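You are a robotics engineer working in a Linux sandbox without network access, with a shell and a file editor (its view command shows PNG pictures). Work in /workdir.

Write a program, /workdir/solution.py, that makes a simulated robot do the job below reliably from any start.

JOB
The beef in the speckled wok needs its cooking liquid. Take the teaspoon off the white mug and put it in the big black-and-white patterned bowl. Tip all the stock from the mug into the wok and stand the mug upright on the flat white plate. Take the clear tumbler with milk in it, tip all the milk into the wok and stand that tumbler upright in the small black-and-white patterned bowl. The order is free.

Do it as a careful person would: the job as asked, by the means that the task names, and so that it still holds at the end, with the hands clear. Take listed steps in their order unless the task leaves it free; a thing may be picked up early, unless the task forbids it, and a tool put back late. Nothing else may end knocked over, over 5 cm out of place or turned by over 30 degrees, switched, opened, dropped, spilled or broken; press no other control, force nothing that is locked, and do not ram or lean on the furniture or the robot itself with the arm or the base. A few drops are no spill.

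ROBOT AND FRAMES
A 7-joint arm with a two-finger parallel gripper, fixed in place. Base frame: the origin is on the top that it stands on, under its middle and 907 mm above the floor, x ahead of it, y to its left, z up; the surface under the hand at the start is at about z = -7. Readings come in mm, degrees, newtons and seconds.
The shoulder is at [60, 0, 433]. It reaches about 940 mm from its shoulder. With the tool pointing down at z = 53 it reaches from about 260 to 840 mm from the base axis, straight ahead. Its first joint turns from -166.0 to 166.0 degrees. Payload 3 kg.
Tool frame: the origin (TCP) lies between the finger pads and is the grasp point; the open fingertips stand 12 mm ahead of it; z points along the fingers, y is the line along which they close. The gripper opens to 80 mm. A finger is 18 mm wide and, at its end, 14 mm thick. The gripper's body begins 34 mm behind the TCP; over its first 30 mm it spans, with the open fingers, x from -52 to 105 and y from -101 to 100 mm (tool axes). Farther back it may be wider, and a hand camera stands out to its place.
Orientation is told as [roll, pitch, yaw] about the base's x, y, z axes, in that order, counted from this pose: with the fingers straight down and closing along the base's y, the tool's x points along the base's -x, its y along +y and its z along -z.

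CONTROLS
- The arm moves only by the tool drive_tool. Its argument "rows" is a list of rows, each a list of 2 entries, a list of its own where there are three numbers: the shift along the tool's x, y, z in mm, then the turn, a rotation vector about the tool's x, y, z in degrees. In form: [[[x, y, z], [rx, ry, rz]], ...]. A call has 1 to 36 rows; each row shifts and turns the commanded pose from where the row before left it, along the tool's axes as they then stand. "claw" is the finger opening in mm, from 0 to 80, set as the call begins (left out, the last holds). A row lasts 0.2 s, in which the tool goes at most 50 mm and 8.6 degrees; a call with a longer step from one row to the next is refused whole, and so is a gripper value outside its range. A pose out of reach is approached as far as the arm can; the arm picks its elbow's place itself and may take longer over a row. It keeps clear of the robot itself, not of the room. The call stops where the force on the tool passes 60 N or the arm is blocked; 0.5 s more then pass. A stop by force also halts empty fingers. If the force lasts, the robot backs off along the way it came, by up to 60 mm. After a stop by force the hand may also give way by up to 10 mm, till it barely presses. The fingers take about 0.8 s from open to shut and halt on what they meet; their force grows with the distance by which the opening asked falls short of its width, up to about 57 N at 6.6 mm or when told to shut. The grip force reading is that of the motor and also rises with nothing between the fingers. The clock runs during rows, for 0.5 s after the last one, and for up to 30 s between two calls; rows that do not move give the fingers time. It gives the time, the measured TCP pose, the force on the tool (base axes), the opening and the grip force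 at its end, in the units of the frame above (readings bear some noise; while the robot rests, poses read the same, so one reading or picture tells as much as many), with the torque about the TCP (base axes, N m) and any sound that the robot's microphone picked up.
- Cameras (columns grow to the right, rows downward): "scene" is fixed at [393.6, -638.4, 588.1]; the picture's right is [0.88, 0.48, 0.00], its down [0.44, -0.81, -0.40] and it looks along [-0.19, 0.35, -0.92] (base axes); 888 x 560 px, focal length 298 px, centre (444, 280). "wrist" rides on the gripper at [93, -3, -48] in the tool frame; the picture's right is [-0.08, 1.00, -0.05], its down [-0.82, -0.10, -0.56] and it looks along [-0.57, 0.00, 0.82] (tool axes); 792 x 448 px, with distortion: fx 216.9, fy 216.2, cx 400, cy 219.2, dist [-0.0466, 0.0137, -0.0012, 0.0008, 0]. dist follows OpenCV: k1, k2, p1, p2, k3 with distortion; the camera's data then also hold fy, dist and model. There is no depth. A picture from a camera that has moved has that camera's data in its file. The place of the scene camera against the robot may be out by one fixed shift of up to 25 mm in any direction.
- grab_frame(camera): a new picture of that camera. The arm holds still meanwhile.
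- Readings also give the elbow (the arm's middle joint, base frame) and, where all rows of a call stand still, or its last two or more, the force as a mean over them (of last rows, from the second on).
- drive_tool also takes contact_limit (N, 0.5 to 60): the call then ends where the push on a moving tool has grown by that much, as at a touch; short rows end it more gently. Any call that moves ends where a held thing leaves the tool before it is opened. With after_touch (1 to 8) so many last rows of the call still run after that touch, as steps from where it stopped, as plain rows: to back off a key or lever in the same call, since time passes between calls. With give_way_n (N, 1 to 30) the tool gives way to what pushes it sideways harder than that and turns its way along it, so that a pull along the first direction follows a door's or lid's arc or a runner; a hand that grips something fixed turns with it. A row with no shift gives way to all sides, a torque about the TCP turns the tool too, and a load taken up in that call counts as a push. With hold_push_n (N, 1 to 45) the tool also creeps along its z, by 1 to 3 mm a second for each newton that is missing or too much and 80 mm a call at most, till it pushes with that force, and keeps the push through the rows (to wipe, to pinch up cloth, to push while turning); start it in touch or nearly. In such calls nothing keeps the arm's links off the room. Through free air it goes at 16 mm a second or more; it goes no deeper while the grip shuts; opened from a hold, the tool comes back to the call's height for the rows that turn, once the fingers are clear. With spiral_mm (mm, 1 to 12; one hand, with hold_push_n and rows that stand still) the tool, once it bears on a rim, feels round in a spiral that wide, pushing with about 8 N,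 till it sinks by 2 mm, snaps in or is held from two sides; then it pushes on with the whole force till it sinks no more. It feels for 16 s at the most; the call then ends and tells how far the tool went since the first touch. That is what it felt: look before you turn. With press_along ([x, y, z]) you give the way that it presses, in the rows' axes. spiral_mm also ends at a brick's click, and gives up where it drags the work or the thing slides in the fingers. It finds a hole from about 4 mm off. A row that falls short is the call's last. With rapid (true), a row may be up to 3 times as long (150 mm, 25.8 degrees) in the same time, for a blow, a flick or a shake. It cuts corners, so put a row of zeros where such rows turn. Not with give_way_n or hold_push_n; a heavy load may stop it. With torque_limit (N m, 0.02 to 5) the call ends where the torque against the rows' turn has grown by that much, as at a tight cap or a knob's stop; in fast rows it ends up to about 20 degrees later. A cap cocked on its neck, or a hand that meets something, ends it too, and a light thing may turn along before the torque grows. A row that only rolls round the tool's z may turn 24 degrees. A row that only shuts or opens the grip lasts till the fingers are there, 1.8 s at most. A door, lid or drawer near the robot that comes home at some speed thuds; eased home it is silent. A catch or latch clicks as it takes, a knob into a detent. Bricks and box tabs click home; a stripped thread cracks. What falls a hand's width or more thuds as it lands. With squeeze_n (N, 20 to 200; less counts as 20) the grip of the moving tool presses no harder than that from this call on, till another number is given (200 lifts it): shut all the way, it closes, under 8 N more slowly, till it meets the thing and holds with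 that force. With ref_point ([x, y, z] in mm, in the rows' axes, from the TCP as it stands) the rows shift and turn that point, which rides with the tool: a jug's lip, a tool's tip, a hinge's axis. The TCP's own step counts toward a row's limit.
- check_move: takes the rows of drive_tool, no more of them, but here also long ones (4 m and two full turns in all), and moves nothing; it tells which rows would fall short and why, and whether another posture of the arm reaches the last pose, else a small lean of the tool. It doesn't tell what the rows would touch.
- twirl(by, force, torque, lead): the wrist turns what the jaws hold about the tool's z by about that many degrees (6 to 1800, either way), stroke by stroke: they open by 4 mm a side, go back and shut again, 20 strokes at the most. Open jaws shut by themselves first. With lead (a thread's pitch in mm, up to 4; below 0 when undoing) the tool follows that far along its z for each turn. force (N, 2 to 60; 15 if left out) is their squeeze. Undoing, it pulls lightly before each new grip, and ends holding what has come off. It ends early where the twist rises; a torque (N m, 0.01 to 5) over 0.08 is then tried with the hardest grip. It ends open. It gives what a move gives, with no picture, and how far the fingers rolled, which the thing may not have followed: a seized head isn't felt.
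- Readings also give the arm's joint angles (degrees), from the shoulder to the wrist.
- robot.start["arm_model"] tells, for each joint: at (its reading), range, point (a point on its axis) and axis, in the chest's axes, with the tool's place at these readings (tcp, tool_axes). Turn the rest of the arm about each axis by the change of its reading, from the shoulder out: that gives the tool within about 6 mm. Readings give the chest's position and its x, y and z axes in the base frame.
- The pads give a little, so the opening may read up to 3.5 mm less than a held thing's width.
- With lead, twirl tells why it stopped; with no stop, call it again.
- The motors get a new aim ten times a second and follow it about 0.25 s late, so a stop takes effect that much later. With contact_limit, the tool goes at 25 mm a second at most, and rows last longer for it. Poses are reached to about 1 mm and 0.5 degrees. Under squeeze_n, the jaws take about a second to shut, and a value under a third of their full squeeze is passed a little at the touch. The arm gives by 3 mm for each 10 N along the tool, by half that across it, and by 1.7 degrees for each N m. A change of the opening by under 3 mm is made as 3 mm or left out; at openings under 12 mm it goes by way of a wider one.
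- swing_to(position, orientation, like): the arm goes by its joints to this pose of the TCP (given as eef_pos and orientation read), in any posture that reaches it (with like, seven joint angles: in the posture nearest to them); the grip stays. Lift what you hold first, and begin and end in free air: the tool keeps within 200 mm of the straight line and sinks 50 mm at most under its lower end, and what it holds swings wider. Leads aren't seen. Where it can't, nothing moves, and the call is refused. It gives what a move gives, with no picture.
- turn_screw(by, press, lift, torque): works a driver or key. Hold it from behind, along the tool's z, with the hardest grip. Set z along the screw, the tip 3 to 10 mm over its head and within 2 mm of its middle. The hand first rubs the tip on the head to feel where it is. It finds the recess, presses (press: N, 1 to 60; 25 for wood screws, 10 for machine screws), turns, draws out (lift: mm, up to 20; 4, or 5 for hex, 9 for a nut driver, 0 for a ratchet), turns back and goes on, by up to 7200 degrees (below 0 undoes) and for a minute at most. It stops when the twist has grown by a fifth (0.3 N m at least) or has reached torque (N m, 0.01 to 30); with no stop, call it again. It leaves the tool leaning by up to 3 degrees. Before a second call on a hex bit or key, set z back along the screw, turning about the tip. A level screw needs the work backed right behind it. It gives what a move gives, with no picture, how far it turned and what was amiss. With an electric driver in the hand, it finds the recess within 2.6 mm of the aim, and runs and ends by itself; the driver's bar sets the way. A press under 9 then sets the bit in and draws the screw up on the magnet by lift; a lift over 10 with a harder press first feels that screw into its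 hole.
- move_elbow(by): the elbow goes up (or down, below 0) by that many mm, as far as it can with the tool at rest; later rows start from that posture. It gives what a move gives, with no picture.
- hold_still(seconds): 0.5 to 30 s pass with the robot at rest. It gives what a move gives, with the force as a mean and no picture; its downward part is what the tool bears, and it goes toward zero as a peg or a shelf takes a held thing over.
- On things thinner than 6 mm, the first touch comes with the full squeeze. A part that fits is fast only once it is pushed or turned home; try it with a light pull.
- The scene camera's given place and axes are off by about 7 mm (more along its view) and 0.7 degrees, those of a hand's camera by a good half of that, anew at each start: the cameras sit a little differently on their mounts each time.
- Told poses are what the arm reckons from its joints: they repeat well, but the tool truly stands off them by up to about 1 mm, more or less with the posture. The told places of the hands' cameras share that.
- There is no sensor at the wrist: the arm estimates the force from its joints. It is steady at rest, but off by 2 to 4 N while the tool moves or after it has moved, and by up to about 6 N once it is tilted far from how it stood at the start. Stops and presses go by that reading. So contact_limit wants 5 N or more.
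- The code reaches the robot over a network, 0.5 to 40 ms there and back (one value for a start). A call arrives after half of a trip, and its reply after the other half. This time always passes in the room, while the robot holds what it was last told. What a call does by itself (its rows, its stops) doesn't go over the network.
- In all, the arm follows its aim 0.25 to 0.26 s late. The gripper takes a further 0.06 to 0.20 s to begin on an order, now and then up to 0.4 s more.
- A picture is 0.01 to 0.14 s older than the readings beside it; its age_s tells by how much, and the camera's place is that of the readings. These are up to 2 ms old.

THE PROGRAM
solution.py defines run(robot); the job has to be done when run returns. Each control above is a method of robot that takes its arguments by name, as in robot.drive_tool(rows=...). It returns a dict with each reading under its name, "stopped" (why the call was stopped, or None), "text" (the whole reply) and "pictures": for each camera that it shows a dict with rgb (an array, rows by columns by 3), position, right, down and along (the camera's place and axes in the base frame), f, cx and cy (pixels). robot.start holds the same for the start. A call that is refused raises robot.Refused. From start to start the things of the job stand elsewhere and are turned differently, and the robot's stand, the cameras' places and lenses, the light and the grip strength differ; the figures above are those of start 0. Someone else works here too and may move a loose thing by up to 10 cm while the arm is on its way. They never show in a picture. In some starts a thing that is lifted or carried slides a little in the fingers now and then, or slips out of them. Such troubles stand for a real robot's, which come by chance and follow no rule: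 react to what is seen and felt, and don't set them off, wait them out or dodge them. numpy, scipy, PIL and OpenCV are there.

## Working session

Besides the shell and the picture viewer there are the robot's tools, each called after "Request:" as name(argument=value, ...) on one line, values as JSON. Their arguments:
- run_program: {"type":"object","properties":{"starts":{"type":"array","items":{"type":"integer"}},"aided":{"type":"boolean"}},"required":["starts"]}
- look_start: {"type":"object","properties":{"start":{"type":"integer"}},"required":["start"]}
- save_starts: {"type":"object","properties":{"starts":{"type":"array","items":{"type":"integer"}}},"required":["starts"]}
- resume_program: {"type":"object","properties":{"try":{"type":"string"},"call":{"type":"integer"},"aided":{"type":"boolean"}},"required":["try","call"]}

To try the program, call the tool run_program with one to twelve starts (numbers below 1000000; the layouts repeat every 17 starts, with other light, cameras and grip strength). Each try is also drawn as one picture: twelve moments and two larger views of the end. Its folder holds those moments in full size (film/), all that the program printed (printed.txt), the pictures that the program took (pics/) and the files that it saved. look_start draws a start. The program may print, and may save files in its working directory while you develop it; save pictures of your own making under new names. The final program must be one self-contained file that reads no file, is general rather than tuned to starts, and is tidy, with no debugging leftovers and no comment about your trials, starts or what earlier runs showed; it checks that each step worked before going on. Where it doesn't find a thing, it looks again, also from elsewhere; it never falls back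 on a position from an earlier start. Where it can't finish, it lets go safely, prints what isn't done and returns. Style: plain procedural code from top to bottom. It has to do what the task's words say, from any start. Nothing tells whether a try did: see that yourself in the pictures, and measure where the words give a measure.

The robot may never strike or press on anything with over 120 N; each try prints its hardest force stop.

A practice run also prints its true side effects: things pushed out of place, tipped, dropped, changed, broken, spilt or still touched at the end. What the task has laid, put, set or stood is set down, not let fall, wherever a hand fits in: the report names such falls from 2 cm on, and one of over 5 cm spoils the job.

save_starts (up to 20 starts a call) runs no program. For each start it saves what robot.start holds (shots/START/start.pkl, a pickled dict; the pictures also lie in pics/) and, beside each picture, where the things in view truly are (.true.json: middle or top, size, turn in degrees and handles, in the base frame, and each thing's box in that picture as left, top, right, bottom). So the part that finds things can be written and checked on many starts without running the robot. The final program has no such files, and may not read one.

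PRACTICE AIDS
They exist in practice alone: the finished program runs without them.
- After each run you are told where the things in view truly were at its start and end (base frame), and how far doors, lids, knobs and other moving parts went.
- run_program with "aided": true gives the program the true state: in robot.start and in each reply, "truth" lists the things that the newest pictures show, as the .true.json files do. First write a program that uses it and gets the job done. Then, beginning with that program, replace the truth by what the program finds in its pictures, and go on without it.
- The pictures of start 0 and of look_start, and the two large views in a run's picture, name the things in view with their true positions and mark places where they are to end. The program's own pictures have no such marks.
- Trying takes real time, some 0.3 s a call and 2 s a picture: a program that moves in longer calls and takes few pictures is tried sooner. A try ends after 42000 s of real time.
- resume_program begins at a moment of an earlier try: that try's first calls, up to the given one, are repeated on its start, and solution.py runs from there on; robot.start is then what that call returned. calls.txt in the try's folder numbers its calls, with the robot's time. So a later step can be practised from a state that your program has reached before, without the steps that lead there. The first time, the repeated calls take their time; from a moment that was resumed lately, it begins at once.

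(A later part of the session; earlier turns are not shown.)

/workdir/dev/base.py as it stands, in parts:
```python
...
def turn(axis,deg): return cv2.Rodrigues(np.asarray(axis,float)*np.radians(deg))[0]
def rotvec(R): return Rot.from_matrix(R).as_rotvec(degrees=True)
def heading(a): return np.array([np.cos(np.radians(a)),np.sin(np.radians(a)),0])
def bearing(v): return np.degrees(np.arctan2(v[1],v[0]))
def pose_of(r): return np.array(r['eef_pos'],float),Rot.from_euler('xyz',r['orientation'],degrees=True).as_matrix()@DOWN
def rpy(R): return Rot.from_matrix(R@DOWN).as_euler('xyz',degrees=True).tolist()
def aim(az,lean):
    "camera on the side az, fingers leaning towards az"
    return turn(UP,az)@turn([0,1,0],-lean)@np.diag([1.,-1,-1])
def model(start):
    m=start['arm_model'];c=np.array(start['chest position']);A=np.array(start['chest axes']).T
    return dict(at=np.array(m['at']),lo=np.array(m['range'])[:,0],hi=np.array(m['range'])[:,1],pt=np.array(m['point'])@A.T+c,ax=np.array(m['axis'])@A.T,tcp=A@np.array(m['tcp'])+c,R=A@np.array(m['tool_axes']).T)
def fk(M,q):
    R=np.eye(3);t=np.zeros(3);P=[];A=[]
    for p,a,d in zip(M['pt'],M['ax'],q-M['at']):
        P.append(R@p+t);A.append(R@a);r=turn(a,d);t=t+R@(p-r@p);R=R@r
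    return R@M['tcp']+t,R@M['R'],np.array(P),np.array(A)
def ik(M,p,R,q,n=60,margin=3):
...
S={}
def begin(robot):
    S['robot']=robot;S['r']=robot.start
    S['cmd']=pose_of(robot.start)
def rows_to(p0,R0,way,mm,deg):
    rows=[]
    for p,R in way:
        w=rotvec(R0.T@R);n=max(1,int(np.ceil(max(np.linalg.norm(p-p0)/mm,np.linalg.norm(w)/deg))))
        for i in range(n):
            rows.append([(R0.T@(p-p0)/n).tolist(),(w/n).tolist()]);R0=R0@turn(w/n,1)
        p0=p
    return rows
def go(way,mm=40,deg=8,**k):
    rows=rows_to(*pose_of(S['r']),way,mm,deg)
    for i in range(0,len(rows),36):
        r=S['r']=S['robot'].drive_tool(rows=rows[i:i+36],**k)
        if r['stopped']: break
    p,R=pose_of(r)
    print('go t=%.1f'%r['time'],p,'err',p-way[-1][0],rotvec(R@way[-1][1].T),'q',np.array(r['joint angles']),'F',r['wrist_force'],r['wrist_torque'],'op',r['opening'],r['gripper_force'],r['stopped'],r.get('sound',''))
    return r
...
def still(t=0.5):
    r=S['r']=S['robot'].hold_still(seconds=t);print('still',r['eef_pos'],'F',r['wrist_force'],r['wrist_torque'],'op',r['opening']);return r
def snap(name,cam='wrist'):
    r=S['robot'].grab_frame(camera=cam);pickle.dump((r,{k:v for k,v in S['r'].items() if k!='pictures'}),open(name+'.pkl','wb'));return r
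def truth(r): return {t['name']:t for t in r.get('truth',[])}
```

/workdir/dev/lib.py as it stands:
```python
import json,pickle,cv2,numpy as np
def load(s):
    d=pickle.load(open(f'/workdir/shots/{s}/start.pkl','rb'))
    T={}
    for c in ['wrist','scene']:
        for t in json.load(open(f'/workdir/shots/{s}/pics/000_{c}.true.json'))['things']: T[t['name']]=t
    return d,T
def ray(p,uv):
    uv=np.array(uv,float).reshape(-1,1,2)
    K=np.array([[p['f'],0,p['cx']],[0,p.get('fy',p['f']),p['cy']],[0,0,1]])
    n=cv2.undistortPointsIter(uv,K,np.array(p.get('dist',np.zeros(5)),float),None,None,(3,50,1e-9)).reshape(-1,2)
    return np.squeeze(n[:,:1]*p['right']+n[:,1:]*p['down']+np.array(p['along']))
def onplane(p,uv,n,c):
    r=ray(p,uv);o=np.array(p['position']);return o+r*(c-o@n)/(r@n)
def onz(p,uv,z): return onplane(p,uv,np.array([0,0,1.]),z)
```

View /workdir/runs/002_start10/film.png

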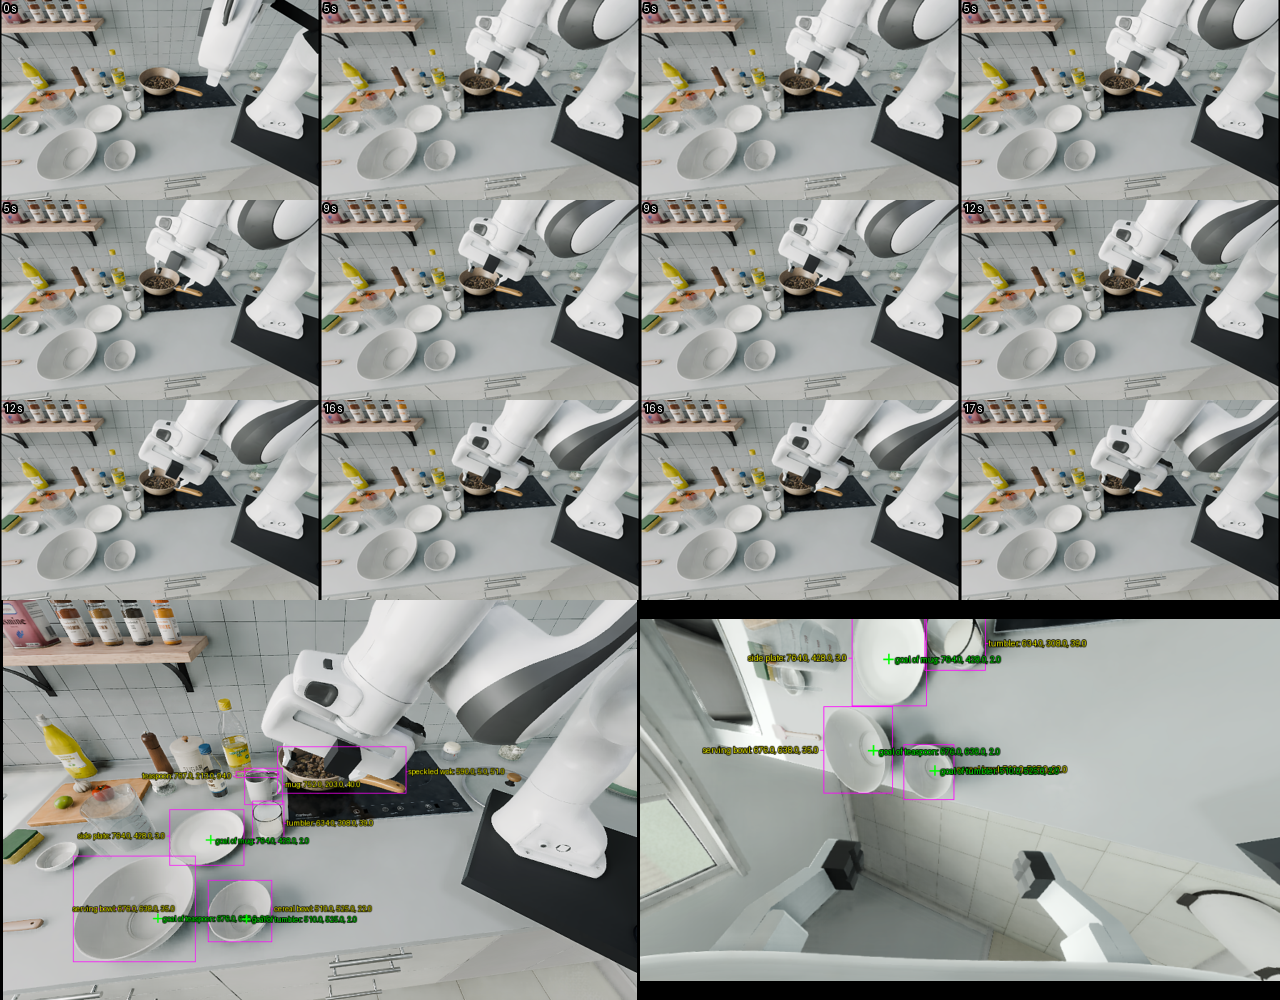

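```bash
cd /workdir/dev && cat > hob.py <<'E'
from lib import *
from base import *
def project(pic,pts):
    d=np.asarray(pts,float)-pic['position']
    z=d@pic['along'];zz=np.maximum(z,1e-3);x=d@pic['right']/zz;y=d@pic['down']/zz
    r2=x*x+y*y;ok=(z>5)&(r2<6)
    r2=np.minimum(r2,6)
    k1,k2,p1,p2,k3=pic.get('dist',np.zeros(5))
    g=1+r2*(k1+r2*(k2+r2*k3))
    u=pic['f']*(x*g+2*p1*x*y+p2*(r2+2*x*x))+pic['cx'];v=pic.get('fy',pic['f'])*(y*g+p1*(r2+2*y*y)+2*p2*x*y)+pic['cy']
    h,w=pic['rgb'].shape[:2]
    ok&=(u>1)&(u<w-2)&(v>1)&(v<h-2)
    return np.stack([np.where(ok,u,0),np.where(ok,v,0)],-1),ok
def sample(img,uv):
    sh=uv.shape[:-1];m=uv.reshape(-1,sh[-1],2).astype(np.float32)
    return cv2.remap(img,m,None,cv2.INTER_LINEAR).reshape(sh+img.shape[2:])
def find_hob(pics,dbg=None):
    cell=6;g=np.arange(-170,171)*cell;X,Y=np.meshgrid(g,g);P=np.dstack([X,Y,0*X-2.])
    tot=np.zeros(X.shape,np.float32);cnt=tot.copy()
    for pic in pics:
        grey=pic['rgb'].max(2).astype(np.float32);ref=np.percentile(grey,70)
        uv,ok=project(pic,P);val=sample(grey,uv)/ref
        for z in (70,100):
            Q=P+(pic['position']-P)*z/pic['position'][2]
            ok&=~((np.abs(Q[...,0]-0)<200)&(np.abs(Q[...,1])<170))
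        tot+=ok*np.clip((0.5-val)*6,-1,1);cnt+=ok
    dark=tot/np.maximum(cnt,1)
    t=np.arange(-64,65)*cell;U,V=np.meshgrid(t,t);best=(-1e9,)
    for a in np.arange(0,180,1.5):
        c,s=heading(a)[:2];d=np.maximum(np.abs(U*c+V*s)-302,np.abs(V*c-U*s)-185)
        k=np.where(d<-24,.15,np.where(d<0,1,np.where(d<24,-1,0))).astype(np.float32)
        sc=cv2.filter2D(np.maximum(dark,-.5),-1,k,borderType=cv2.BORDER_CONSTANT);i=np.unravel_index(sc.argmax(),sc.shape)
        if sc[i]>best[0]: best=(sc[i],a,P[i])
    sc,a,c=best
    if heading(a+90)@c>0:a-=180
    if dbg is not None:
        im=cv2.cvtColor((127-127*dark).astype(np.uint8),8)
        q=np.array([c+heading(a)*i*302+heading(a+90)*j*185 for i,j in[(1,1),(1,-1),(-1,-1),(-1,1)]])[:,:2]/cell+170
        cv2.polylines(im,[q.round().astype(np.int32)],True,(0,0,255));dbg.append(im[30:270,110:341])
    return sc,a,c
if __name__=='__main__':
    dbg=[];out={}
    for s in range(20):
        d,T=load(s);sc,a,c=find_hob(list(d['pictures'].values()),dbg)
        print(s,int(sc),a,c,-heading(a)@c//1,-heading(a+90)@c//1);out[s]=(a,c.tolist())
    json.dump(out,open('kitchen.json','w'))
    cv2.imwrite('o.png',np.vstack([np.hstack(dbg[i:i+5]) for i in range(0,20,5)]))
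    d,T=load(10);M=model(d);p,R=pose_of(d);q=M['at']
    for i in range(1,9): q,ok=ik(M,p-UP*10*i,R,q)
    print(q)
E
python3 hob.py
```

```text
0 1871 -45.0 [ -66. -504.   -2.] -310.0 403.0
1 1678 39.0 [ 516. -108.   -2.] -334.0 408.0
2 1724 -37.5 [  -6. -498.   -2.] -299.0 398.0
3 1151 -1.5 [ 450. -408.   -2.] -461.0 396.0
4 1575 -43.5 [ -30. -474.   -2.] -305.0 364.0
5 1702 -40.5 [ -30. -528.   -2.] -321.0 420.0
6 1305 0.0 [ 348. -426.   -2.] -348.0 426.0
7 1376 -6.0 [ 318. -462.   -2.] -365.0 426.0
8 1497 1.5 [ 330. -390.   -2.] -320.0 398.0
9 1606 -43.5 [ -48. -492.   -2.] -304.0 389.0
10 1078 43.5 [516. -84.  -2.] -317.0 416.0
11 841 -39.0 [   6. -528.   -2.] -337.0 406.0
12 1404 -4.5 [ 276. -492.   -2.] -314.0 468.0
13 885 -43.5 [ -72. -552.   -2.] -328.0 449.0
14 1527 -9.0 [ 246. -456.   -2.] -315.0 411.0
15 1324 -6.0 [ 330. -438.   -2.] -374.0 401.0
16 781 -39.0 [ -30. -570.   -2.] -336.0 461.0
17 1601 -45.0 [ -54. -528.   -2.] -336.0 411.0
18 1335 40.5 [ 504. -138.   -2.] -294.0 432.0
19 1665 -37.5 [ -18. -492.   -2.] -286.0 401.0
[  3.6 -27.5  55.3 141.9  26.8  57.5  40.5]
```

View /workdir/dev/o.png

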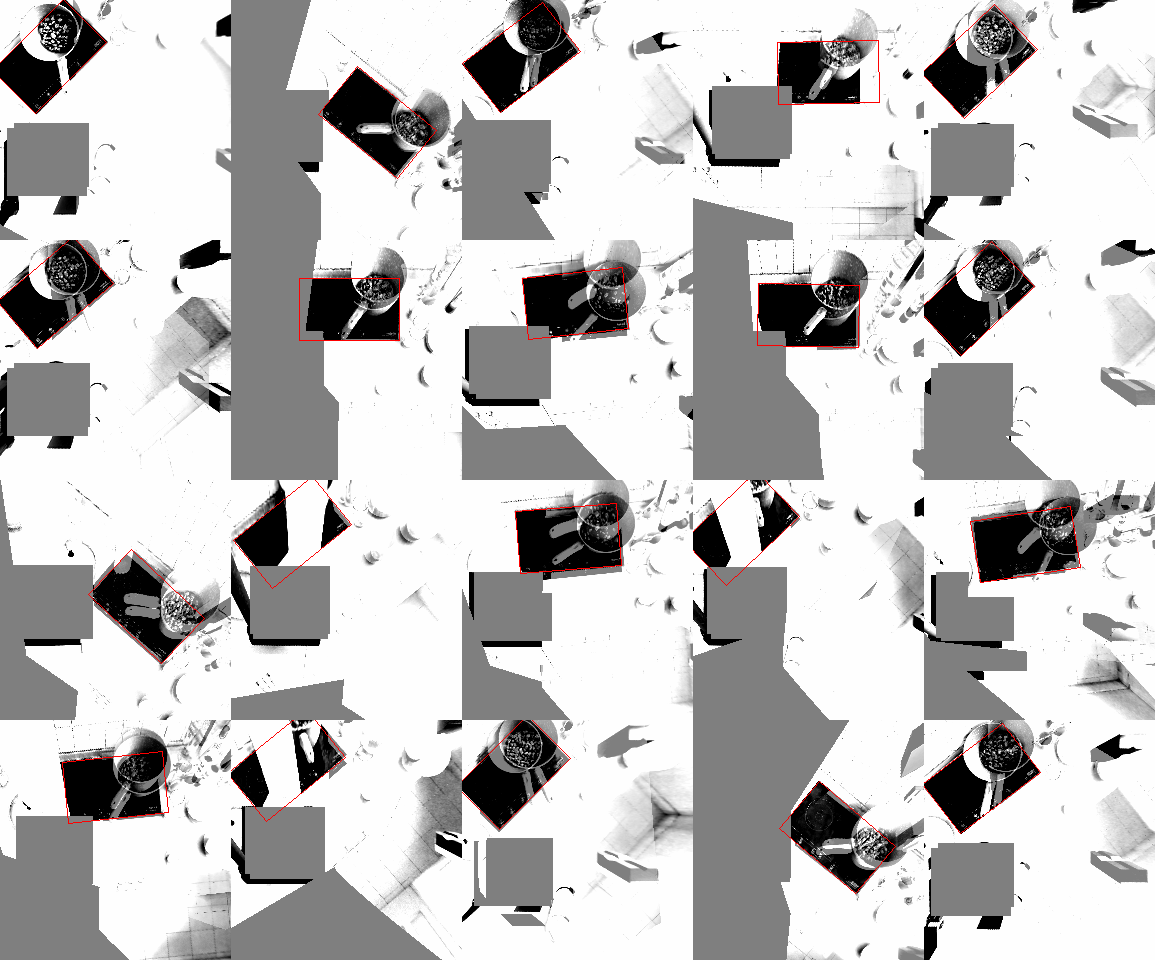

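```bash
cd /workdir/dev && cat >> base.py <<'E'
HAND=np.array([[0,y,-62,36] for y in(-70,-35,0,35,70)]+[[93,-3,-52,30],[-30,0,-75,30],[0,0,-125,50],[0,0,-170,50],[0,0,-240,50],[-60,0,-125,32]],float)
def balls(M,q):
    p,R,P,A=fk(M,q);sh,up,el,wr=P[1],P[2],P[3],P[5];f=A[4]
    B=[(sh+A[2]*t,62) for t in(120,180,240)]+[(el+A[3]*t,60) for t in(-58,0,58)]+[(wr-f*t,60) for t in(320,270,220,0)]
    B+=[(wr-f*t+A[5]*SIDE*o,r) for t,o,r in((180,50,48),(140,80,35),(95,88,35),(50,92,38),(0,80,55))]
    B=np.array([[*c,r] for c,r in B])
    return np.vstack([B,np.c_[p+HAND[:,:3]@R.T,HAND[:,3]]])
SIDE=-1
BOX=np.array([[[-305,-400,745],[305,282,1500]],[[-3000,-900,-50],[3000,-245,2000]],[[465,-400,290],[1300,-105,600]],[[-3000,-900,-100],[3000,560,0]]],float)
def gaps(K,B):
    x=(B[:,:3]-K[1])@turn(UP,K[0])
    d=np.maximum(BOX[:,None,0]-x,x-BOX[:,None,1])
    return np.linalg.norm(np.maximum(d,0),axis=2)+np.minimum(d.max(2),0)-B[:,3]
def kitchen_of(a): return a,heading(a)*317-heading(a+90)*408-UP*7
E
cat > t1.py <<'E'
from lib import *
import base
from base import *
KK=json.load(open('kitchen.json'))
for side in (1,-1):
  base.SIDE=side
  d,T=load(10);M=model(d);K=kitchen_of(43.5)
  for q in ([11.9,-16.4,35.3,150.2,17.6,25.1,-62.1],[4.,-14.7,39.6,149.5,10.9,22.6,-72.9],[-0.2,-12.6,43.8,150.,-0.6,18.,-71.5],[-5.4,-9.4,51.1,147.1,-21.8,16.2,-60.6]):
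    print(gaps(K,balls(M,np.array(q)))[0,:15])
for s in range(20):
    d,T=load(s);M=model(d);K=kitchen_of(KK[str(s)][0]);g=gaps(K,balls(M,M['at']))[0];print(s,g.min().round(),g.argmin(),(pose_of(d)[0]-K[1])@turn(UP,K[0]),end=' | ')
E
python3 t1.py
```

```text
[153.9 111.4  82.   21.   78.2 135.3  84.6  80.5  83.1 174.  147.  194.7 213.4 228.7 223.8]
[153.8 111.6  82.2  19.9  77.1 134.4  76.9  71.   73.4 171.5 138.4 187.2 207.2 223.9 220.8]
[152.3 109.1  78.2  16.1  73.4 130.8  72.8  68.1  73.7 185.1 143.1 196.  219.8 240.1 239.8]
[149.6 104.4  71.1   9.8  67.3 124.8  70.9  68.8  77.  193.4 148.7 204.9 232.6 256.  257.6]
[153.9 111.4  82.   21.   78.2 135.3  84.6  80.5  83.1 174.   64.7  82.5 109.2 136.2 155.3]
[153.8 111.6  82.2  19.9  77.1 134.4  76.9  71.   73.4 171.5  55.7  75.9 104.7 133.4 153.8]
[152.3 109.1  78.2  16.1  73.4 130.8  72.8  68.1  73.7 185.1  56.4  76.3 106.1 136.  159.5]
[149.6 104.4  71.1   9.8  67.3 124.8  70.9  68.8  77.  193.4  57.8  69.9  96.1 124.1 150.4]
0 31.0 12 [115.7 398.7 454.9] | 1 7.0 3 [184.2 476.8 420.6] | 2 23.0 10 [ 48.7 283.  397.4] | 3 15.0 3 [138.4 566.2 371.1] | 4 19.0 6 [ 47.9  88.3 347.4] | 5 -4.0 10 [ 86.9 179.7 380.2] | 6 10.0 3 [167.  443.6 431.3] | 7 -7.0 10 [113.7 185.8 388.4] | 8 54.0 3 [207.7 502.7 377.9] | 9 -30.0 10 [100.8 199.9 430.8] | 10 99.0 3 [143.2 499.6 471.2] | 11 32.0 3 [110.3 636.9 435.5] | 12 -28.0 10 [ 53.2 230.2 437.6] | 13 52.0 3 [222.3 472.3 384. ] | 14 11.0 10 [-165.9  108.   415.6] | 15 -1.0 11 [ 95.7 367.4 447.5] | 16 -10.0 10 [207.5 285.9 422.5] | 17 15.0 10 [-112.9  141.2  384.6] | 18 21.0 3 [122.  369.2 400.2] | 19 11.0 10 [ 33.5 224.9 382.1] | 
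```

```bash
cd /workdir/dev && sed -i 's/^SIDE=-1/SIDE=1/' base.py && sed -i 's/for side in (1,-1)/for side in ()/' t1.py && python3 t1.py
```

```text
0 71.0 3 [115.7 398.7 454.9] | 1 7.0 3 [184.2 476.8 420.6] | 2 58.0 24 [ 48.7 283.  397.4] | 3 15.0 3 [138.4 566.2 371.1] | 4 19.0 6 [ 47.9  88.3 347.4] | 5 -3.0 8 [ 86.9 179.7 380.2] | 6 10.0 3 [167.  443.6 431.3] | 7 10.0 8 [113.7 185.8 388.4] | 8 54.0 3 [207.7 502.7 377.9] | 9 12.0 8 [100.8 199.9 430.8] | 10 99.0 3 [143.2 499.6 471.2] | 11 32.0 3 [110.3 636.9 435.5] | 12 7.0 8 [ 53.2 230.2 437.6] | 13 52.0 3 [222.3 472.3 384. ] | 14 36.0 8 [-165.9  108.   415.6] | 15 32.0 3 [ 95.7 367.4 447.5] | 16 31.0 8 [207.5 285.9 422.5] | 17 36.0 8 [-112.9  141.2  384.6] | 18 21.0 3 [122.  369.2 400.2] | 19 38.0 8 [ 33.5 224.9 382.1] | 
```

```bash
cd /workdir/dev && cat >> base.py <<'E'
def skew(a): return np.array([[0,-a[2],a[1]],[a[2],0,-a[0]],[-a[1],a[0],0]])
def FK(M,Q):
    Q=np.atleast_2d(Q);R=np.tile(np.eye(3),(len(Q),1,1));t=np.zeros((len(Q),3));P=[];A=[]
    for p,a,d in zip(M['pt'],M['ax'],np.radians(Q-M['at']).T):
        P.append(R@p+t);A.append(R@a);k=skew(a/np.linalg.norm(a))
        R=R@(np.eye(3)+np.sin(d)[:,None,None]*k+(1-np.cos(d))[:,None,None]*(k@k));t=P[-1]-R@p
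    return R@M['tcp']+t,R@M['R'],np.stack(P,1),np.stack(A,1)
def IK(M,p,R,Q,n=40):
    Q=np.array(np.atleast_2d(Q),float)
    for i in range(n+1):
        a,B,P,A=FK(M,Q)
        e=np.hstack([(p-a)/300,Rot.from_matrix(R@B.transpose(0,2,1)).as_rotvec()])
        miss=np.linalg.norm(e,axis=1)*300
        if i==n or miss.max()<.3: return Q,miss
        J=np.concatenate([np.cross(A,a[:,None]-P)/300,A],2)
        dq=(J@np.linalg.solve(J.transpose(0,2,1)@J+1e-3*np.eye(6),e[...,None]))[...,0]
        dq*=np.minimum(1,.35/(np.abs(dq).max(1,keepdims=True)+1e-9))
        Q=np.clip(Q+np.degrees(dq),M['lo'],M['hi'])
ARM=np.array([[1,2,t,1,0,62] for t in(120,180,240)]+[[3,2,0,3,t,62] for t in(-62,0,62)]+[[5,4,-t,5,0,60] for t in(320,270,220,0)]+[[5,4,-t,5,o,r] for t,o,r in((180,50,48),(140,80,35),(95,88,35),(50,92,38),(0,80,55))])
RAD=np.r_[ARM[:,5],HAND[:,3]]
def BALLS(M,Q):
    p,R,P,A=FK(M,Q)
    return np.concatenate([P[:,ARM[:,0]]+A[:,ARM[:,1]]*ARM[:,2,None]+A[:,ARM[:,3]]*ARM[:,4,None],p[:,None]+HAND[:,:3]@R.transpose(0,2,1)],1)
def GAP(M,K,Q):
    x=((BALLS(M,Q)-K[1])@turn(UP,K[0]))[:,:,None]
    d=np.maximum(BOX[:3,0]-x,x-BOX[:3,1])
    return (np.linalg.norm(np.maximum(d,0),axis=3)+np.minimum(d.max(3),0)-RAD[:,None]).min((1,2))
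def ROOM(M,Q): return np.minimum(Q-M['lo'],M['hi']-Q).min(1)
def postures(M,p,R,j7=(-170,)):
    az=bearing(p-M['pt'][0])
    Q=np.array([[az-.8*s,b,s,110,0,40,j] for s in range(-100,101,10) for b in(-20,30) for j in j7],float)
    Q,miss=IK(M,p,R,Q);return Q[miss<1]
def swing(M,K,p,R,j7=(-170,)):
    Q=postures(M,p,R,j7);q0=np.array(S['r']['joint angles']);g0=GAP(M,K,q0)[0]
    sc=np.min([np.minimum(GAP(M,K,q0+(Q-q0)*t)-min(g0+t*150,70),10) for t in np.linspace(.05,1,20)],0)+np.minimum(ROOM(M,Q),20)*2-np.abs(Q-q0)[:,:4].sum(1)*.05+np.minimum(GAP(M,K,Q),120)*.2
    q=Q[sc.argmax()];print('swing',q,[int(GAP(M,K,q0+(q-q0)*t)[0]) for t in np.linspace(0,1,6)])
    r=S['r']=S['robot'].swing_to(position=p.tolist(),orientation=rpy(R),like=q.tolist());print('  ->',r['joint angles'],r['time'],r['stopped'])
E
cat > e2.py <<'E'
def run(robot):
    begin(robot);M=model(robot.start);T=truth(robot.start);K=kitchen_of(-45)
    sh=np.array([60,0,433.])
    mug=np.array(T['teaspoon']['centre']);az=bearing(mug-sh)
    swing(M,K,heading(-55)*560+[60,0,260],aim(-55,30))
    def mv(p,R):
        p0,R0=pose_of(S['r']);q=np.array(S['r']['joint angles']);w=rotvec(R0.T@R);g=[]
        for t in np.linspace(0,1,21): q,m=IK(M,p0+(p-p0)*t,R0@turn(w,t),q,5);g.append(GAP(M,K,q)[0])
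        print('pred',q[0],m,min(g));go([(p,R)])
    snap('a0')
    mv(mug+UP*170-heading(az)*100,aim(az,40));snap('a1')
    mv(mug+UP*50-heading(az)*50,aim(az,45));snap('a2')
    t=np.array(T['tumbler']['centre']);az=bearing(t-sh)
    mv(t+UP*90-heading(az)*20,aim(az,45));snap('a3')
    mv(t+UP*90-heading(az)*100,aim(az,45))
    mv(t+UP*40-heading(az)*100,aim(az,60));snap('a4');snap('s4','scene')
    mv(t+UP*130-heading(az)*100,aim(az,45))
    t=np.array(T['side plate']['centre']);az=bearing(t-sh)
    mv(t+UP*150-heading(az)*70,aim(az,45));snap('a5')
    t=np.array(T['serving bowl']['centre']);az=bearing(t-sh)
    mv(t+UP*130-heading(az)*70,aim(az,45));snap('a6');snap('s6','scene')
    t=np.array(T['cereal bowl']['centre']);az=bearing(t-sh)
    mv(t+UP*90-heading(az)*50,aim(az,35));snap('a7')
    print(FK(M,np.array(S['r']['joint angles']))[0])
    still()
E
cat base.py e2.py > ../solution.py
```

```text
(no output)
```

Request:
run_program(starts=[0], aided=true)

```text
start 0: the program ran to its end; ended at 18 s after 21 calls; force stops 0; side effects: none; picture: runs/003_start0/film.png
truly, at the start (base frame, mm): teaspoon middle [276.0, -766.0, 94.0], turned 115.0 degrees; serving bowl middle [655.0, -615.0, 35.0], turned 143.0 degrees; mug middle [268.0, -750.0, 40.0], turned 115.0 degrees; speckled wok middle [33.0, -566.0, 51.0], turned 72.0 degrees; side plate middle [460.0, -744.0, 3.0], turned 126.0 degrees; tumbler middle [344.0, -621.0, 39.0], turned 131.0 degrees; cereal bowl middle [389.0, -397.0, 22.0], turned 136.0 degrees
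truly, at the end (base frame, mm): teaspoon middle [276.0, -766.0, 94.0], turned 115.0 degrees; serving bowl middle [655.0, -615.0, 35.0], turned 143.0 degrees; mug middle [268.0, -750.0, 40.0], turned 115.0 degrees; speckled wok middle [33.0, -566.0, 51.0], turned 72.0 degrees; side plate middle [460.0, -744.0, 3.0], turned 126.0 degrees; tumbler middle [344.0, -621.0, 39.0], turned 131.0 degrees; cereal bowl middle [389.0, -397.0, 22.0], turned 136.0 degrees; left zone key middle [104.0, -463.0, -2.0], slid to -0.0 (shut 0.0, open 2.0); beef chunk middle [82.0, -624.0, 17.0], turned 123.0 degrees; beef chunk middle [70.0, -602.0, 16.0], turned 130.0 degrees; beef chunk middle [102.0, -683.0, 26.0], turned 52.0 degrees
truly, parts that move: left zone key slides from 0 (shut) to 2 (open) mm: -0 at the start, -0 to -0 on the way, -0 at the end
58.2 -506.1  258.7] err [109.3 163.7  -5.3] [ 6.6  3.1 14.7] q [ -57.8   18.2   -2.5  139.1   -4.   -10.  -176.2] F [-2.7, 3.0, -1.8] [-0.24, -0.27, 0.11] op 80.1 0.1 stopped in row 4: the arm was blocked (forearm on something outside); the commanded pose is now the measured one 
pred [ -72.9   55.1   -2.6  101.    -4.4  -21.2 -174.4] [0.3] 7.646552491748167
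go t=8.1 [ 261.7 -717.8  144.5] err [-0.7  0.1  0.5] [ 0.  -0.1 -0. ] q [ -71.8   55.2   -4.9  100.9   -8.8  -21.3 -169. ] F [-1.4, 0.3, -1.4] [0.07, 0.04, 0.31] op 80.1 0.1 None 
pred [ -60.7   50.3   -6.3  118.1   -5.3  -33.  -171.6] [2.6] 100.58418671602516
go t=9.5 [ 335.5 -604.7  129.1] err [-0.2 -1.9  0.1] [-0.2  0.2 -0.2] q [ -62.9   50.3   -3.1  117.8   -1.8  -33.2 -176.5] F [-2.9, 0.2, -2.7] [-0.09, -0.15, 0.42] op 80.1 0.1 None 
pred [ -64.    45.1   -1.7  134.    -0.9  -33.  -178.3] [72.4] 77.80271155862977
go t=10.2 [ 334.2 -602.2  130.3] err [ 31.8 -72.1   1.3] [ 0.2  0.4 -0.2] q [ -63.    49.7   -3.1  118.5   -2.   -32.8 -176.4] F [-0.8, 1.0, -3.1] [-0.11, -0.11, 0.17] op 80.1 0.1 None 
pred [ -63.3   58.9   -2.   132.5    0.1  -33.  -178. ] [250.6] 99.43193161467443
go t=11.0 [ 334.2 -602.2  130. ] err [ 31.8 -72.1  51. ] [13.9  6.6 -0.2] q [ -63.    49.7   -3.1  118.5   -2.   -32.8 -176.4] F [-0.9, 1.0, -3.1] [-0.1, -0.08, 0.17] op 80.1 0.0 None 
pred [ -63.6   38.2   -2.1  137.3   -1.3  -33.  -178. ] [49.1] 46.946416055623715
go t=11.8 [ 333.3 -598.4  133.4] err [ 30.9 -68.3 -35.6] [ 0.2  0.4 -0.2] q [ -62.7   48.9   -3.3  119.6   -2.   -33.1 -176.3] F [-2.3, 0.5, -1.3] [-0.01, -0.11, 0.39] op 80.1 0.0 None 
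pred [ -61.3   57.1   -1.2   94.3   -2.9  -16.5 -176.7] [0.1] 95.56975761246966
go t=13.1 [ 426.5 -682.9  153. ] err [-0.4 -0.6  0. ] [ 0.6  0.3 -0.1] q [ -61.1   57.    -1.9   94.1   -5.5  -15.5 -173.8] F [-3.2, -2.1, -1.5] [0.24, -0.11, 0.45] op 80.1 0.1 None 
pred [ -45.5   56.8   -1.5   92.4   -4.7  -14.2 -174.8] [0.1] 138.02214749083976
go t=14.8 [ 606.2 -564.1  165.4] err [-0.1  0.6  0.4] [-0.4 -0.1 -0.1] q [ -44.6   56.9   -3.4   92.3   -8.7  -14.7 -170.1] F [-4.3, 0.4, -0.3] [0.11, -0.27, 0.33] op 80.1 0.0 None 
pred [ -43.7   39.1   -7.1  152.1   -4.1  -33.  -173.6] [85.3] 85.81979997450608
go t=16.7 [ 462.  -445.7  134.9] err [104.9 -87.2  22.9] [-3.2 -3.3  1.9] q [ -48.1   42.5    0.2  130.9    0.2  -33.  -179.6] F [-2.5, 0.2, -2.3] [0.04, -0.24, 0.26] op 80.1 0.2 None 
[[ 462.2 -445.6  134.9]]
still [462.1, -445.5, 134.9] F [-2.2, 0.3, -2.3] [0.04, -0.17, 0.22] op 80.1
```

```bash
cd /workdir && head -5 runs/003_start0/printed.txt; cat > dev/mont.py <<'E'
import sys,pickle,cv2,numpy as np
d=sys.argv[1];ims=[]
for n in sys.argv[2:]:
    r=pickle.load(open(f'{d}/{n}.pkl','rb'))[0];im=list(r['pictures'].values())[0]['rgb'][:,:,::-1].copy();im=cv2.resize(im,(792,448),interpolation=cv2.INTER_AREA)
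    cv2.putText(im,n,(10,30),0,1,(0,0,255),2);ims.append(im)
if len(ims)%2: ims.append(0*ims[0])
cv2.imwrite('/workdir/dev/o.png',np.vstack([np.hstack(ims[i:i+2]) for i in range(0,len(ims),2)]))
E
python3 dev/mont.py runs/003_start0 a0 a2 a3 a5 a6 a7
```

```text
swing [ -54.7   14.3    1.7  143.2   10.3   -7.6 -188.7] [65, 48, 42, 35, 28, 23]
  -> [-54.2, 14.3, -1.2, 143.4, -2.4, -7.9, -177.7] 3.8 None
pred [ -74.2   31.3   -0.6  119.2   -2.8  -10.6 -177.3] [0.2] -4.372279445752099
go t=6.2 [ 358.2 -506.1  258.7] err [109.3 163.7  -5.3] [ 6.6  3.1 14.7] q [ -57.8   18.2   -2.5  139.1   -4.   -10.  -176.2] F [-2.7, 3.0, -1.8] [-0.24, -0.27, 0.11] op 80.1 0.1 stopped in row 4: the arm was blocked (forearm on something outside); the commanded pose is now the measured one 
pred [ -72.9   55.1   -2.6  101.    -4.4  -21.2 -174.4] [0.3] 7.646552491748167
```

View /workdir/dev/o.png

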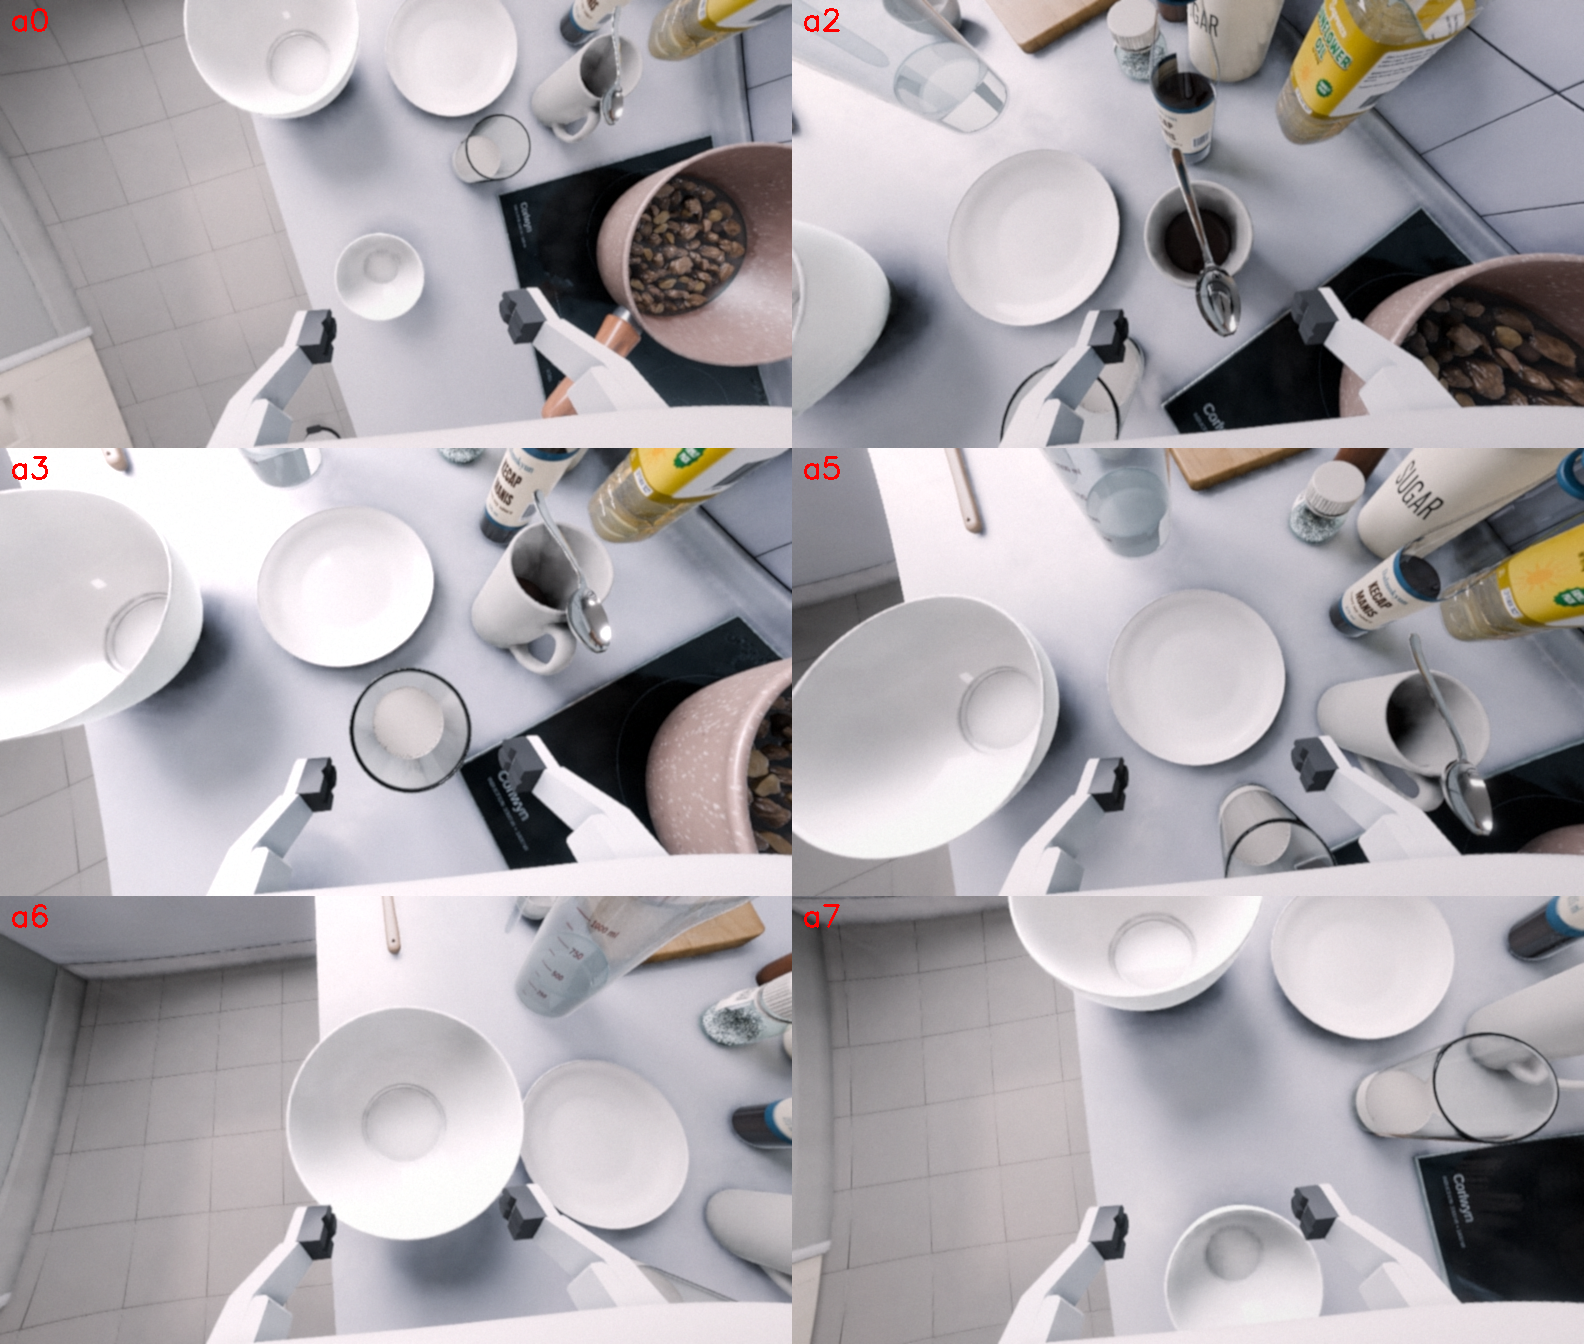

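```bash
cd /workdir/dev && cat >> lib.py <<'E'
def pk(f): return list(pickle.load(open(f,'rb'))[0]['pictures'].values())[0]
E
cat > t2.py <<'E'
from hob import *
def circ(c,r,z):
    a=np.linspace(0,2*np.pi,40);return np.c_[c[0]+r*np.cos(a),c[1]+r*np.sin(a),0*a+z]
def crop(n,c,half,curves):
    p=pk(f'../runs/003_start0/{n}.pkl');uv,_=project(p,np.array(c,float));k=260/half
    A=np.array([[k,0,260-k*uv[0]],[0,k,260-k*uv[1]]]);im=cv2.warpAffine(p['rgb'][:,:,::-1],A,(520,520),flags=cv2.INTER_CUBIC)
    for C in curves:
        u,ok=project(p,C)
        for x in (u[ok]-.5)@A[:,:2].T+A[:,2]: cv2.circle(im,tuple(int(v) for v in x.round()),1,(0,0,255),-1)
    return im
t=(344,-621);m=(276,-767);h=heading(115)
T=[circ(t,39.5,85),circ(t,34,-7)]
G=np.array([[*m,0]+h*a+UP*z for a in(40,50,60,70,80) for z in range(3,90,10)])
Mg=[circ(m,39,88),circ(m,36,-7),G]
W=[circ((5,-652),144,85)]
ims=[crop('a7',[*t,50],130,T),crop('a0',[*t,50],60,T),crop('a3',[*m,60],95,Mg),crop('a0',[*m,60],75,Mg),crop('a0',[50,-600,60],140,W),crop('s4',[5,-652,60],110,W)]
cv2.imwrite('o.png',np.vstack([np.hstack(ims[:3]),np.hstack(ims[3:])]))
E
python3 t2.py
```

```text
(no output)
```

View /workdir/dev/o.png

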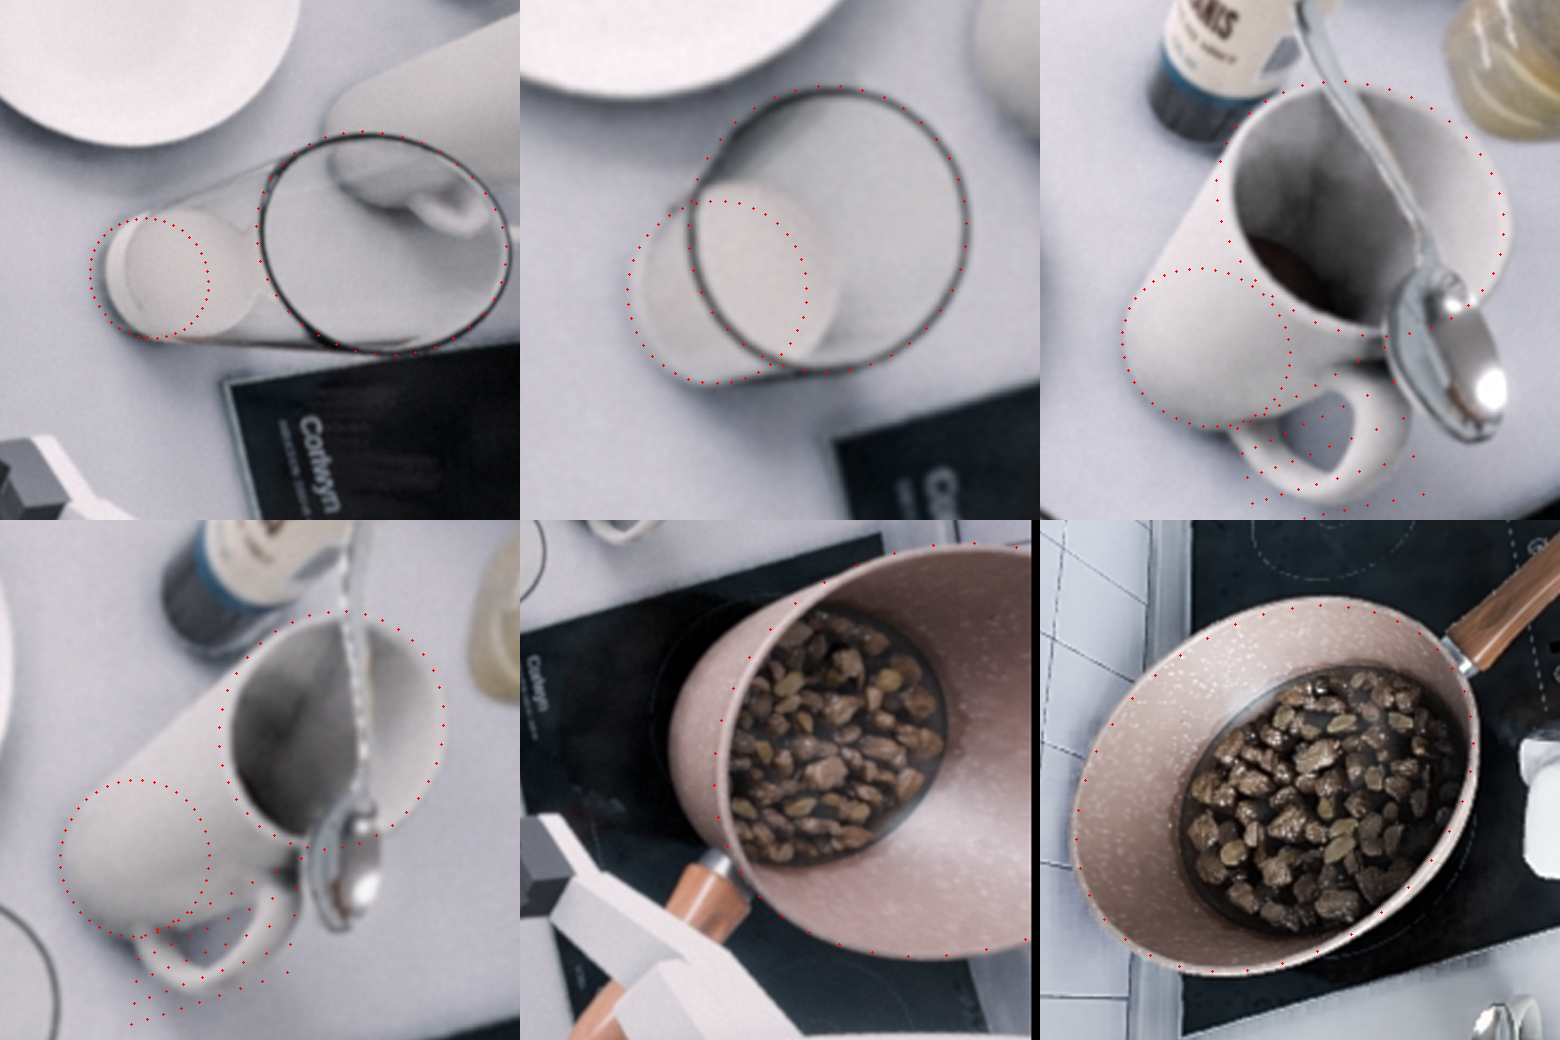

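```bash
cd /workdir/dev && cat > e3.py <<'E'
def run(robot):
    begin(robot);M=model(robot.start);K=kitchen_of(-45);log=[]
    rng=np.random.default_rng(0)
    def sw(q):
        p,R,_,_=fk(M,np.array(q,float));t0=S['r']['time']
        try: r=S['r']=robot.swing_to(position=p.tolist(),orientation=rpy(R),like=list(q));print('sw',q,'->',r['joint angles'],round(r['time']-t0,1),r['stopped'])
        except robot.Refused as e: print('refused',q,e)
    def mv(dp,w,**k):
        p0,R0=pose_of(S['r']);q0=np.array(S['r']['joint angles']);q=q0;dp=np.array(dp,float)
        for t in np.linspace(0,1,21): q,m=IK(M,p0+dp*t,turn(w,t)@R0,q,5)
        r=S['r']=robot.drive_tool(rows=rows_to(p0,R0,[(p0+dp,turn(w,1)@R0)],k.get('mm',40),k.get('deg',8))+[[[0,0,0],[0,0,0]]]*k.get('n',0))
        print('  pred',q[0],'diff',np.array(r['joint angles'])-q[0],m,r['stopped']);log.append((q0,dp,w,np.array(r['joint angles'])))
    sw([-10,0,0,135,0,45,-10])
    for q in ([30,50,-60,110,60,40,-40],[30,50,-60,110,100,20,-100],[30,60,-60,90,-40,30,20],[20,60,-50,70,130,60,-150],[0,40,-10,110,20,0,-180]):
        sw(q)
        mv([0,0,0],[0,0,0],n=20)
        for i in range(3):
            dp=rng.normal(size=3)*[50,80,30];w=rng.normal(size=3)*20
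            mv(dp,w);mv(-dp,-w)
        r=S['r']=robot.move_elbow(by=-60);print('elbow',r['joint angles'],r['elbow'],r['eef_pos'],r['time'])
    pickle.dump((M,log),open('log.pkl','wb'))
E
cat base.py e3.py > ../solution.py
```

```text
(no output)
```

Request:
run_program(starts=[0], aided=true)

```text
start 0: the program ran to its end; ended at 96 s after 46 calls; force stops 0; side effects: none; picture: runs/004_start0/film.png
truly, at the start (base frame, mm): teaspoon middle [276.0, -766.0, 94.0], turned 115.0 degrees; serving bowl middle [655.0, -615.0, 35.0], turned 143.0 degrees; mug middle [268.0, -750.0, 40.0], turned 115.0 degrees; speckled wok middle [33.0, -566.0, 51.0], turned 72.0 degrees; side plate middle [460.0, -744.0, 3.0], turned 126.0 degrees; tumbler middle [344.0, -621.0, 39.0], turned 131.0 degrees; cereal bowl middle [389.0, -397.0, 22.0], turned 136.0 degrees
truly, at the end (base frame, mm): teaspoon middle [276.0, -766.0, 94.0], turned 115.0 degrees; serving bowl middle [655.0, -615.0, 35.0], turned 143.0 degrees; mug middle [268.0, -750.0, 40.0], turned 115.0 degrees; speckled wok middle [33.0, -566.0, 51.0], turned 72.0 degrees; side plate middle [460.0, -744.0, 3.0], turned 126.0 degrees; tumbler middle [344.0, -621.0, 39.0], turned 131.0 degrees; cereal bowl middle [389.0, -397.0, 22.0], turned 136.0 degrees
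1 -0.   0.7 -0.3 -0.3] [0.] None
  pred [ 22.7  55.3 -52.4  86.4 -40.7   6.6 -27.7] diff [-0.1 -0.1  0.2 -0.1 -0.2  0.2 -0.2] [0.] None
  pred [ 34.   66.4 -66.8  91.4 -24.6  26.2  10.9] diff [ 0.   0.1  0.   0.  -0.2  0.1  0.5] [0.1] None
  pred [ 38.1  86.3 -77.8  74.5 -32.   31.3  20. ] diff [ 0.  -0.3  0.2  0.2 -0.6 -0.3  0.3] [0.2] None
  pred [ 34.1  66.3 -66.7  91.7 -25.3  26.   11.8] diff [-0.2 -0.2  0.2 -0.1 -0.4 -0.   0.3] [0.1] None
elbow [38.9, 79.7, -76.1, 92.5, 6.5, 23.8, -7.8] [355.1, 135.1, 470.2] [788.4, -278.3, 335.1] 56.8
sw [20, 60, -50, 70, 130, 60, -150] -> [18.0, 58.1, -46.0, 69.8, 127.2, 58.2, -151.2] 4.1 None
  pred [  18.    58.1  -46.    69.7  127.1   58.3 -151.2] diff [ 0.5  0.5 -1.  -0.   0.7  0.5  0.3] [0.] None
  pred [  25.5   44.   -39.2   98.1  163.8   68.6 -184.3] diff [-0.7 -0.5  1.1 -0.1 -0.1 -0.5 -0.7] [0.2] None
  pred [  17.9   57.9  -45.5   69.8  127.    57.8 -151.5] diff [-0.7  0.   0.7 -0.7 -1.   0.4  0.5] [0.] None
  pred [  16.2   55.3  -53.8   69.3  112.5   57.8 -141.9] diff [ 0.8 -0.  -0.6  0.7  0.5  0.  -0.2] [0.] None
  pred [  17.9   57.8  -45.5   69.9  126.5   58.2 -151.2] diff [-0.9 -0.5  1.7 -0.4 -0.9 -1.  -0.6] [0.] None
  pred [  23.5   83.9  -85.2   40.   123.1   57.4 -141.3] diff [-14.   -4.9  28.2 -15.5 -19.4  -8.6   6.4] [38.8] None
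  pred [  12.9   51.7  -37.2   77.8  130.6   60.1 -152.5] diff [-4.7 -2.3  7.3 -0.7 -4.4 -2.9 -1.7] [0.1] None
elbow [27.4, 66.3, -63.8, 80.1, 148.7, 71.2, -141.5] [364.1, 74.0, 527.0] [907.7, -92.1, 384.4] 75.5
sw [0, 40, -10, 110, 20, 0, -180] -> [0.5, 40.0, -10.4, 109.9, 20.8, 0.1, -180.8] 3.8 None
  pred [   0.4   40.   -10.3  110.    20.8    0.1 -180.8] diff [-0.  -0.   0.  -0.1 -0.   0.   0. ] [0.] None
  pred [  -1.1   46.2  -14.5  103.7    7.2  -20.9 -194.4] diff [ 2.7  0.5 -4.5  0.2 -7.1 -0.   9. ] [0.1] None
  pred [  -1.8   39.6   -9.   110.6   11.4   -0.4 -172.7] diff [-0.9 -0.   0.5  0.2 -1.9 -0.1  1.6] [0.1] None
  pred [  58.6   63.   -56.6  109.5   24.1   12.3 -127.7] diff [ 0.3  0.5 -0.3 -0.4  0.5  0.6 -0.1] [0.] None
  pred [  -1.8   39.7   -9.2  110.6   11.    -0.4 -172.1] diff [-0.7  0.1  0.5 -0.2 -1.  -0.2  0.3] [0.] None
  pred [ -78.    63.3   62.4  123.6  -13.5    5.3 -209. ] diff [ -1.6   3.3  -0.   -1.  -15.3   1.2  11.6] [1.3] None
  pred [  -6.2   39.4   -7.1  110.6   -6.9   -0.7 -157.7] diff [-2.7 -0.2  2.  -0.3 -6.7  0.6  5.2] [0.] None
elbow [-59.6, 56.4, 51.3, 101.9, -92.6, 31.1, -108.0] [262.9, -218.9, 565.1] [753.3, -150.6, 202.5] 96.4
```

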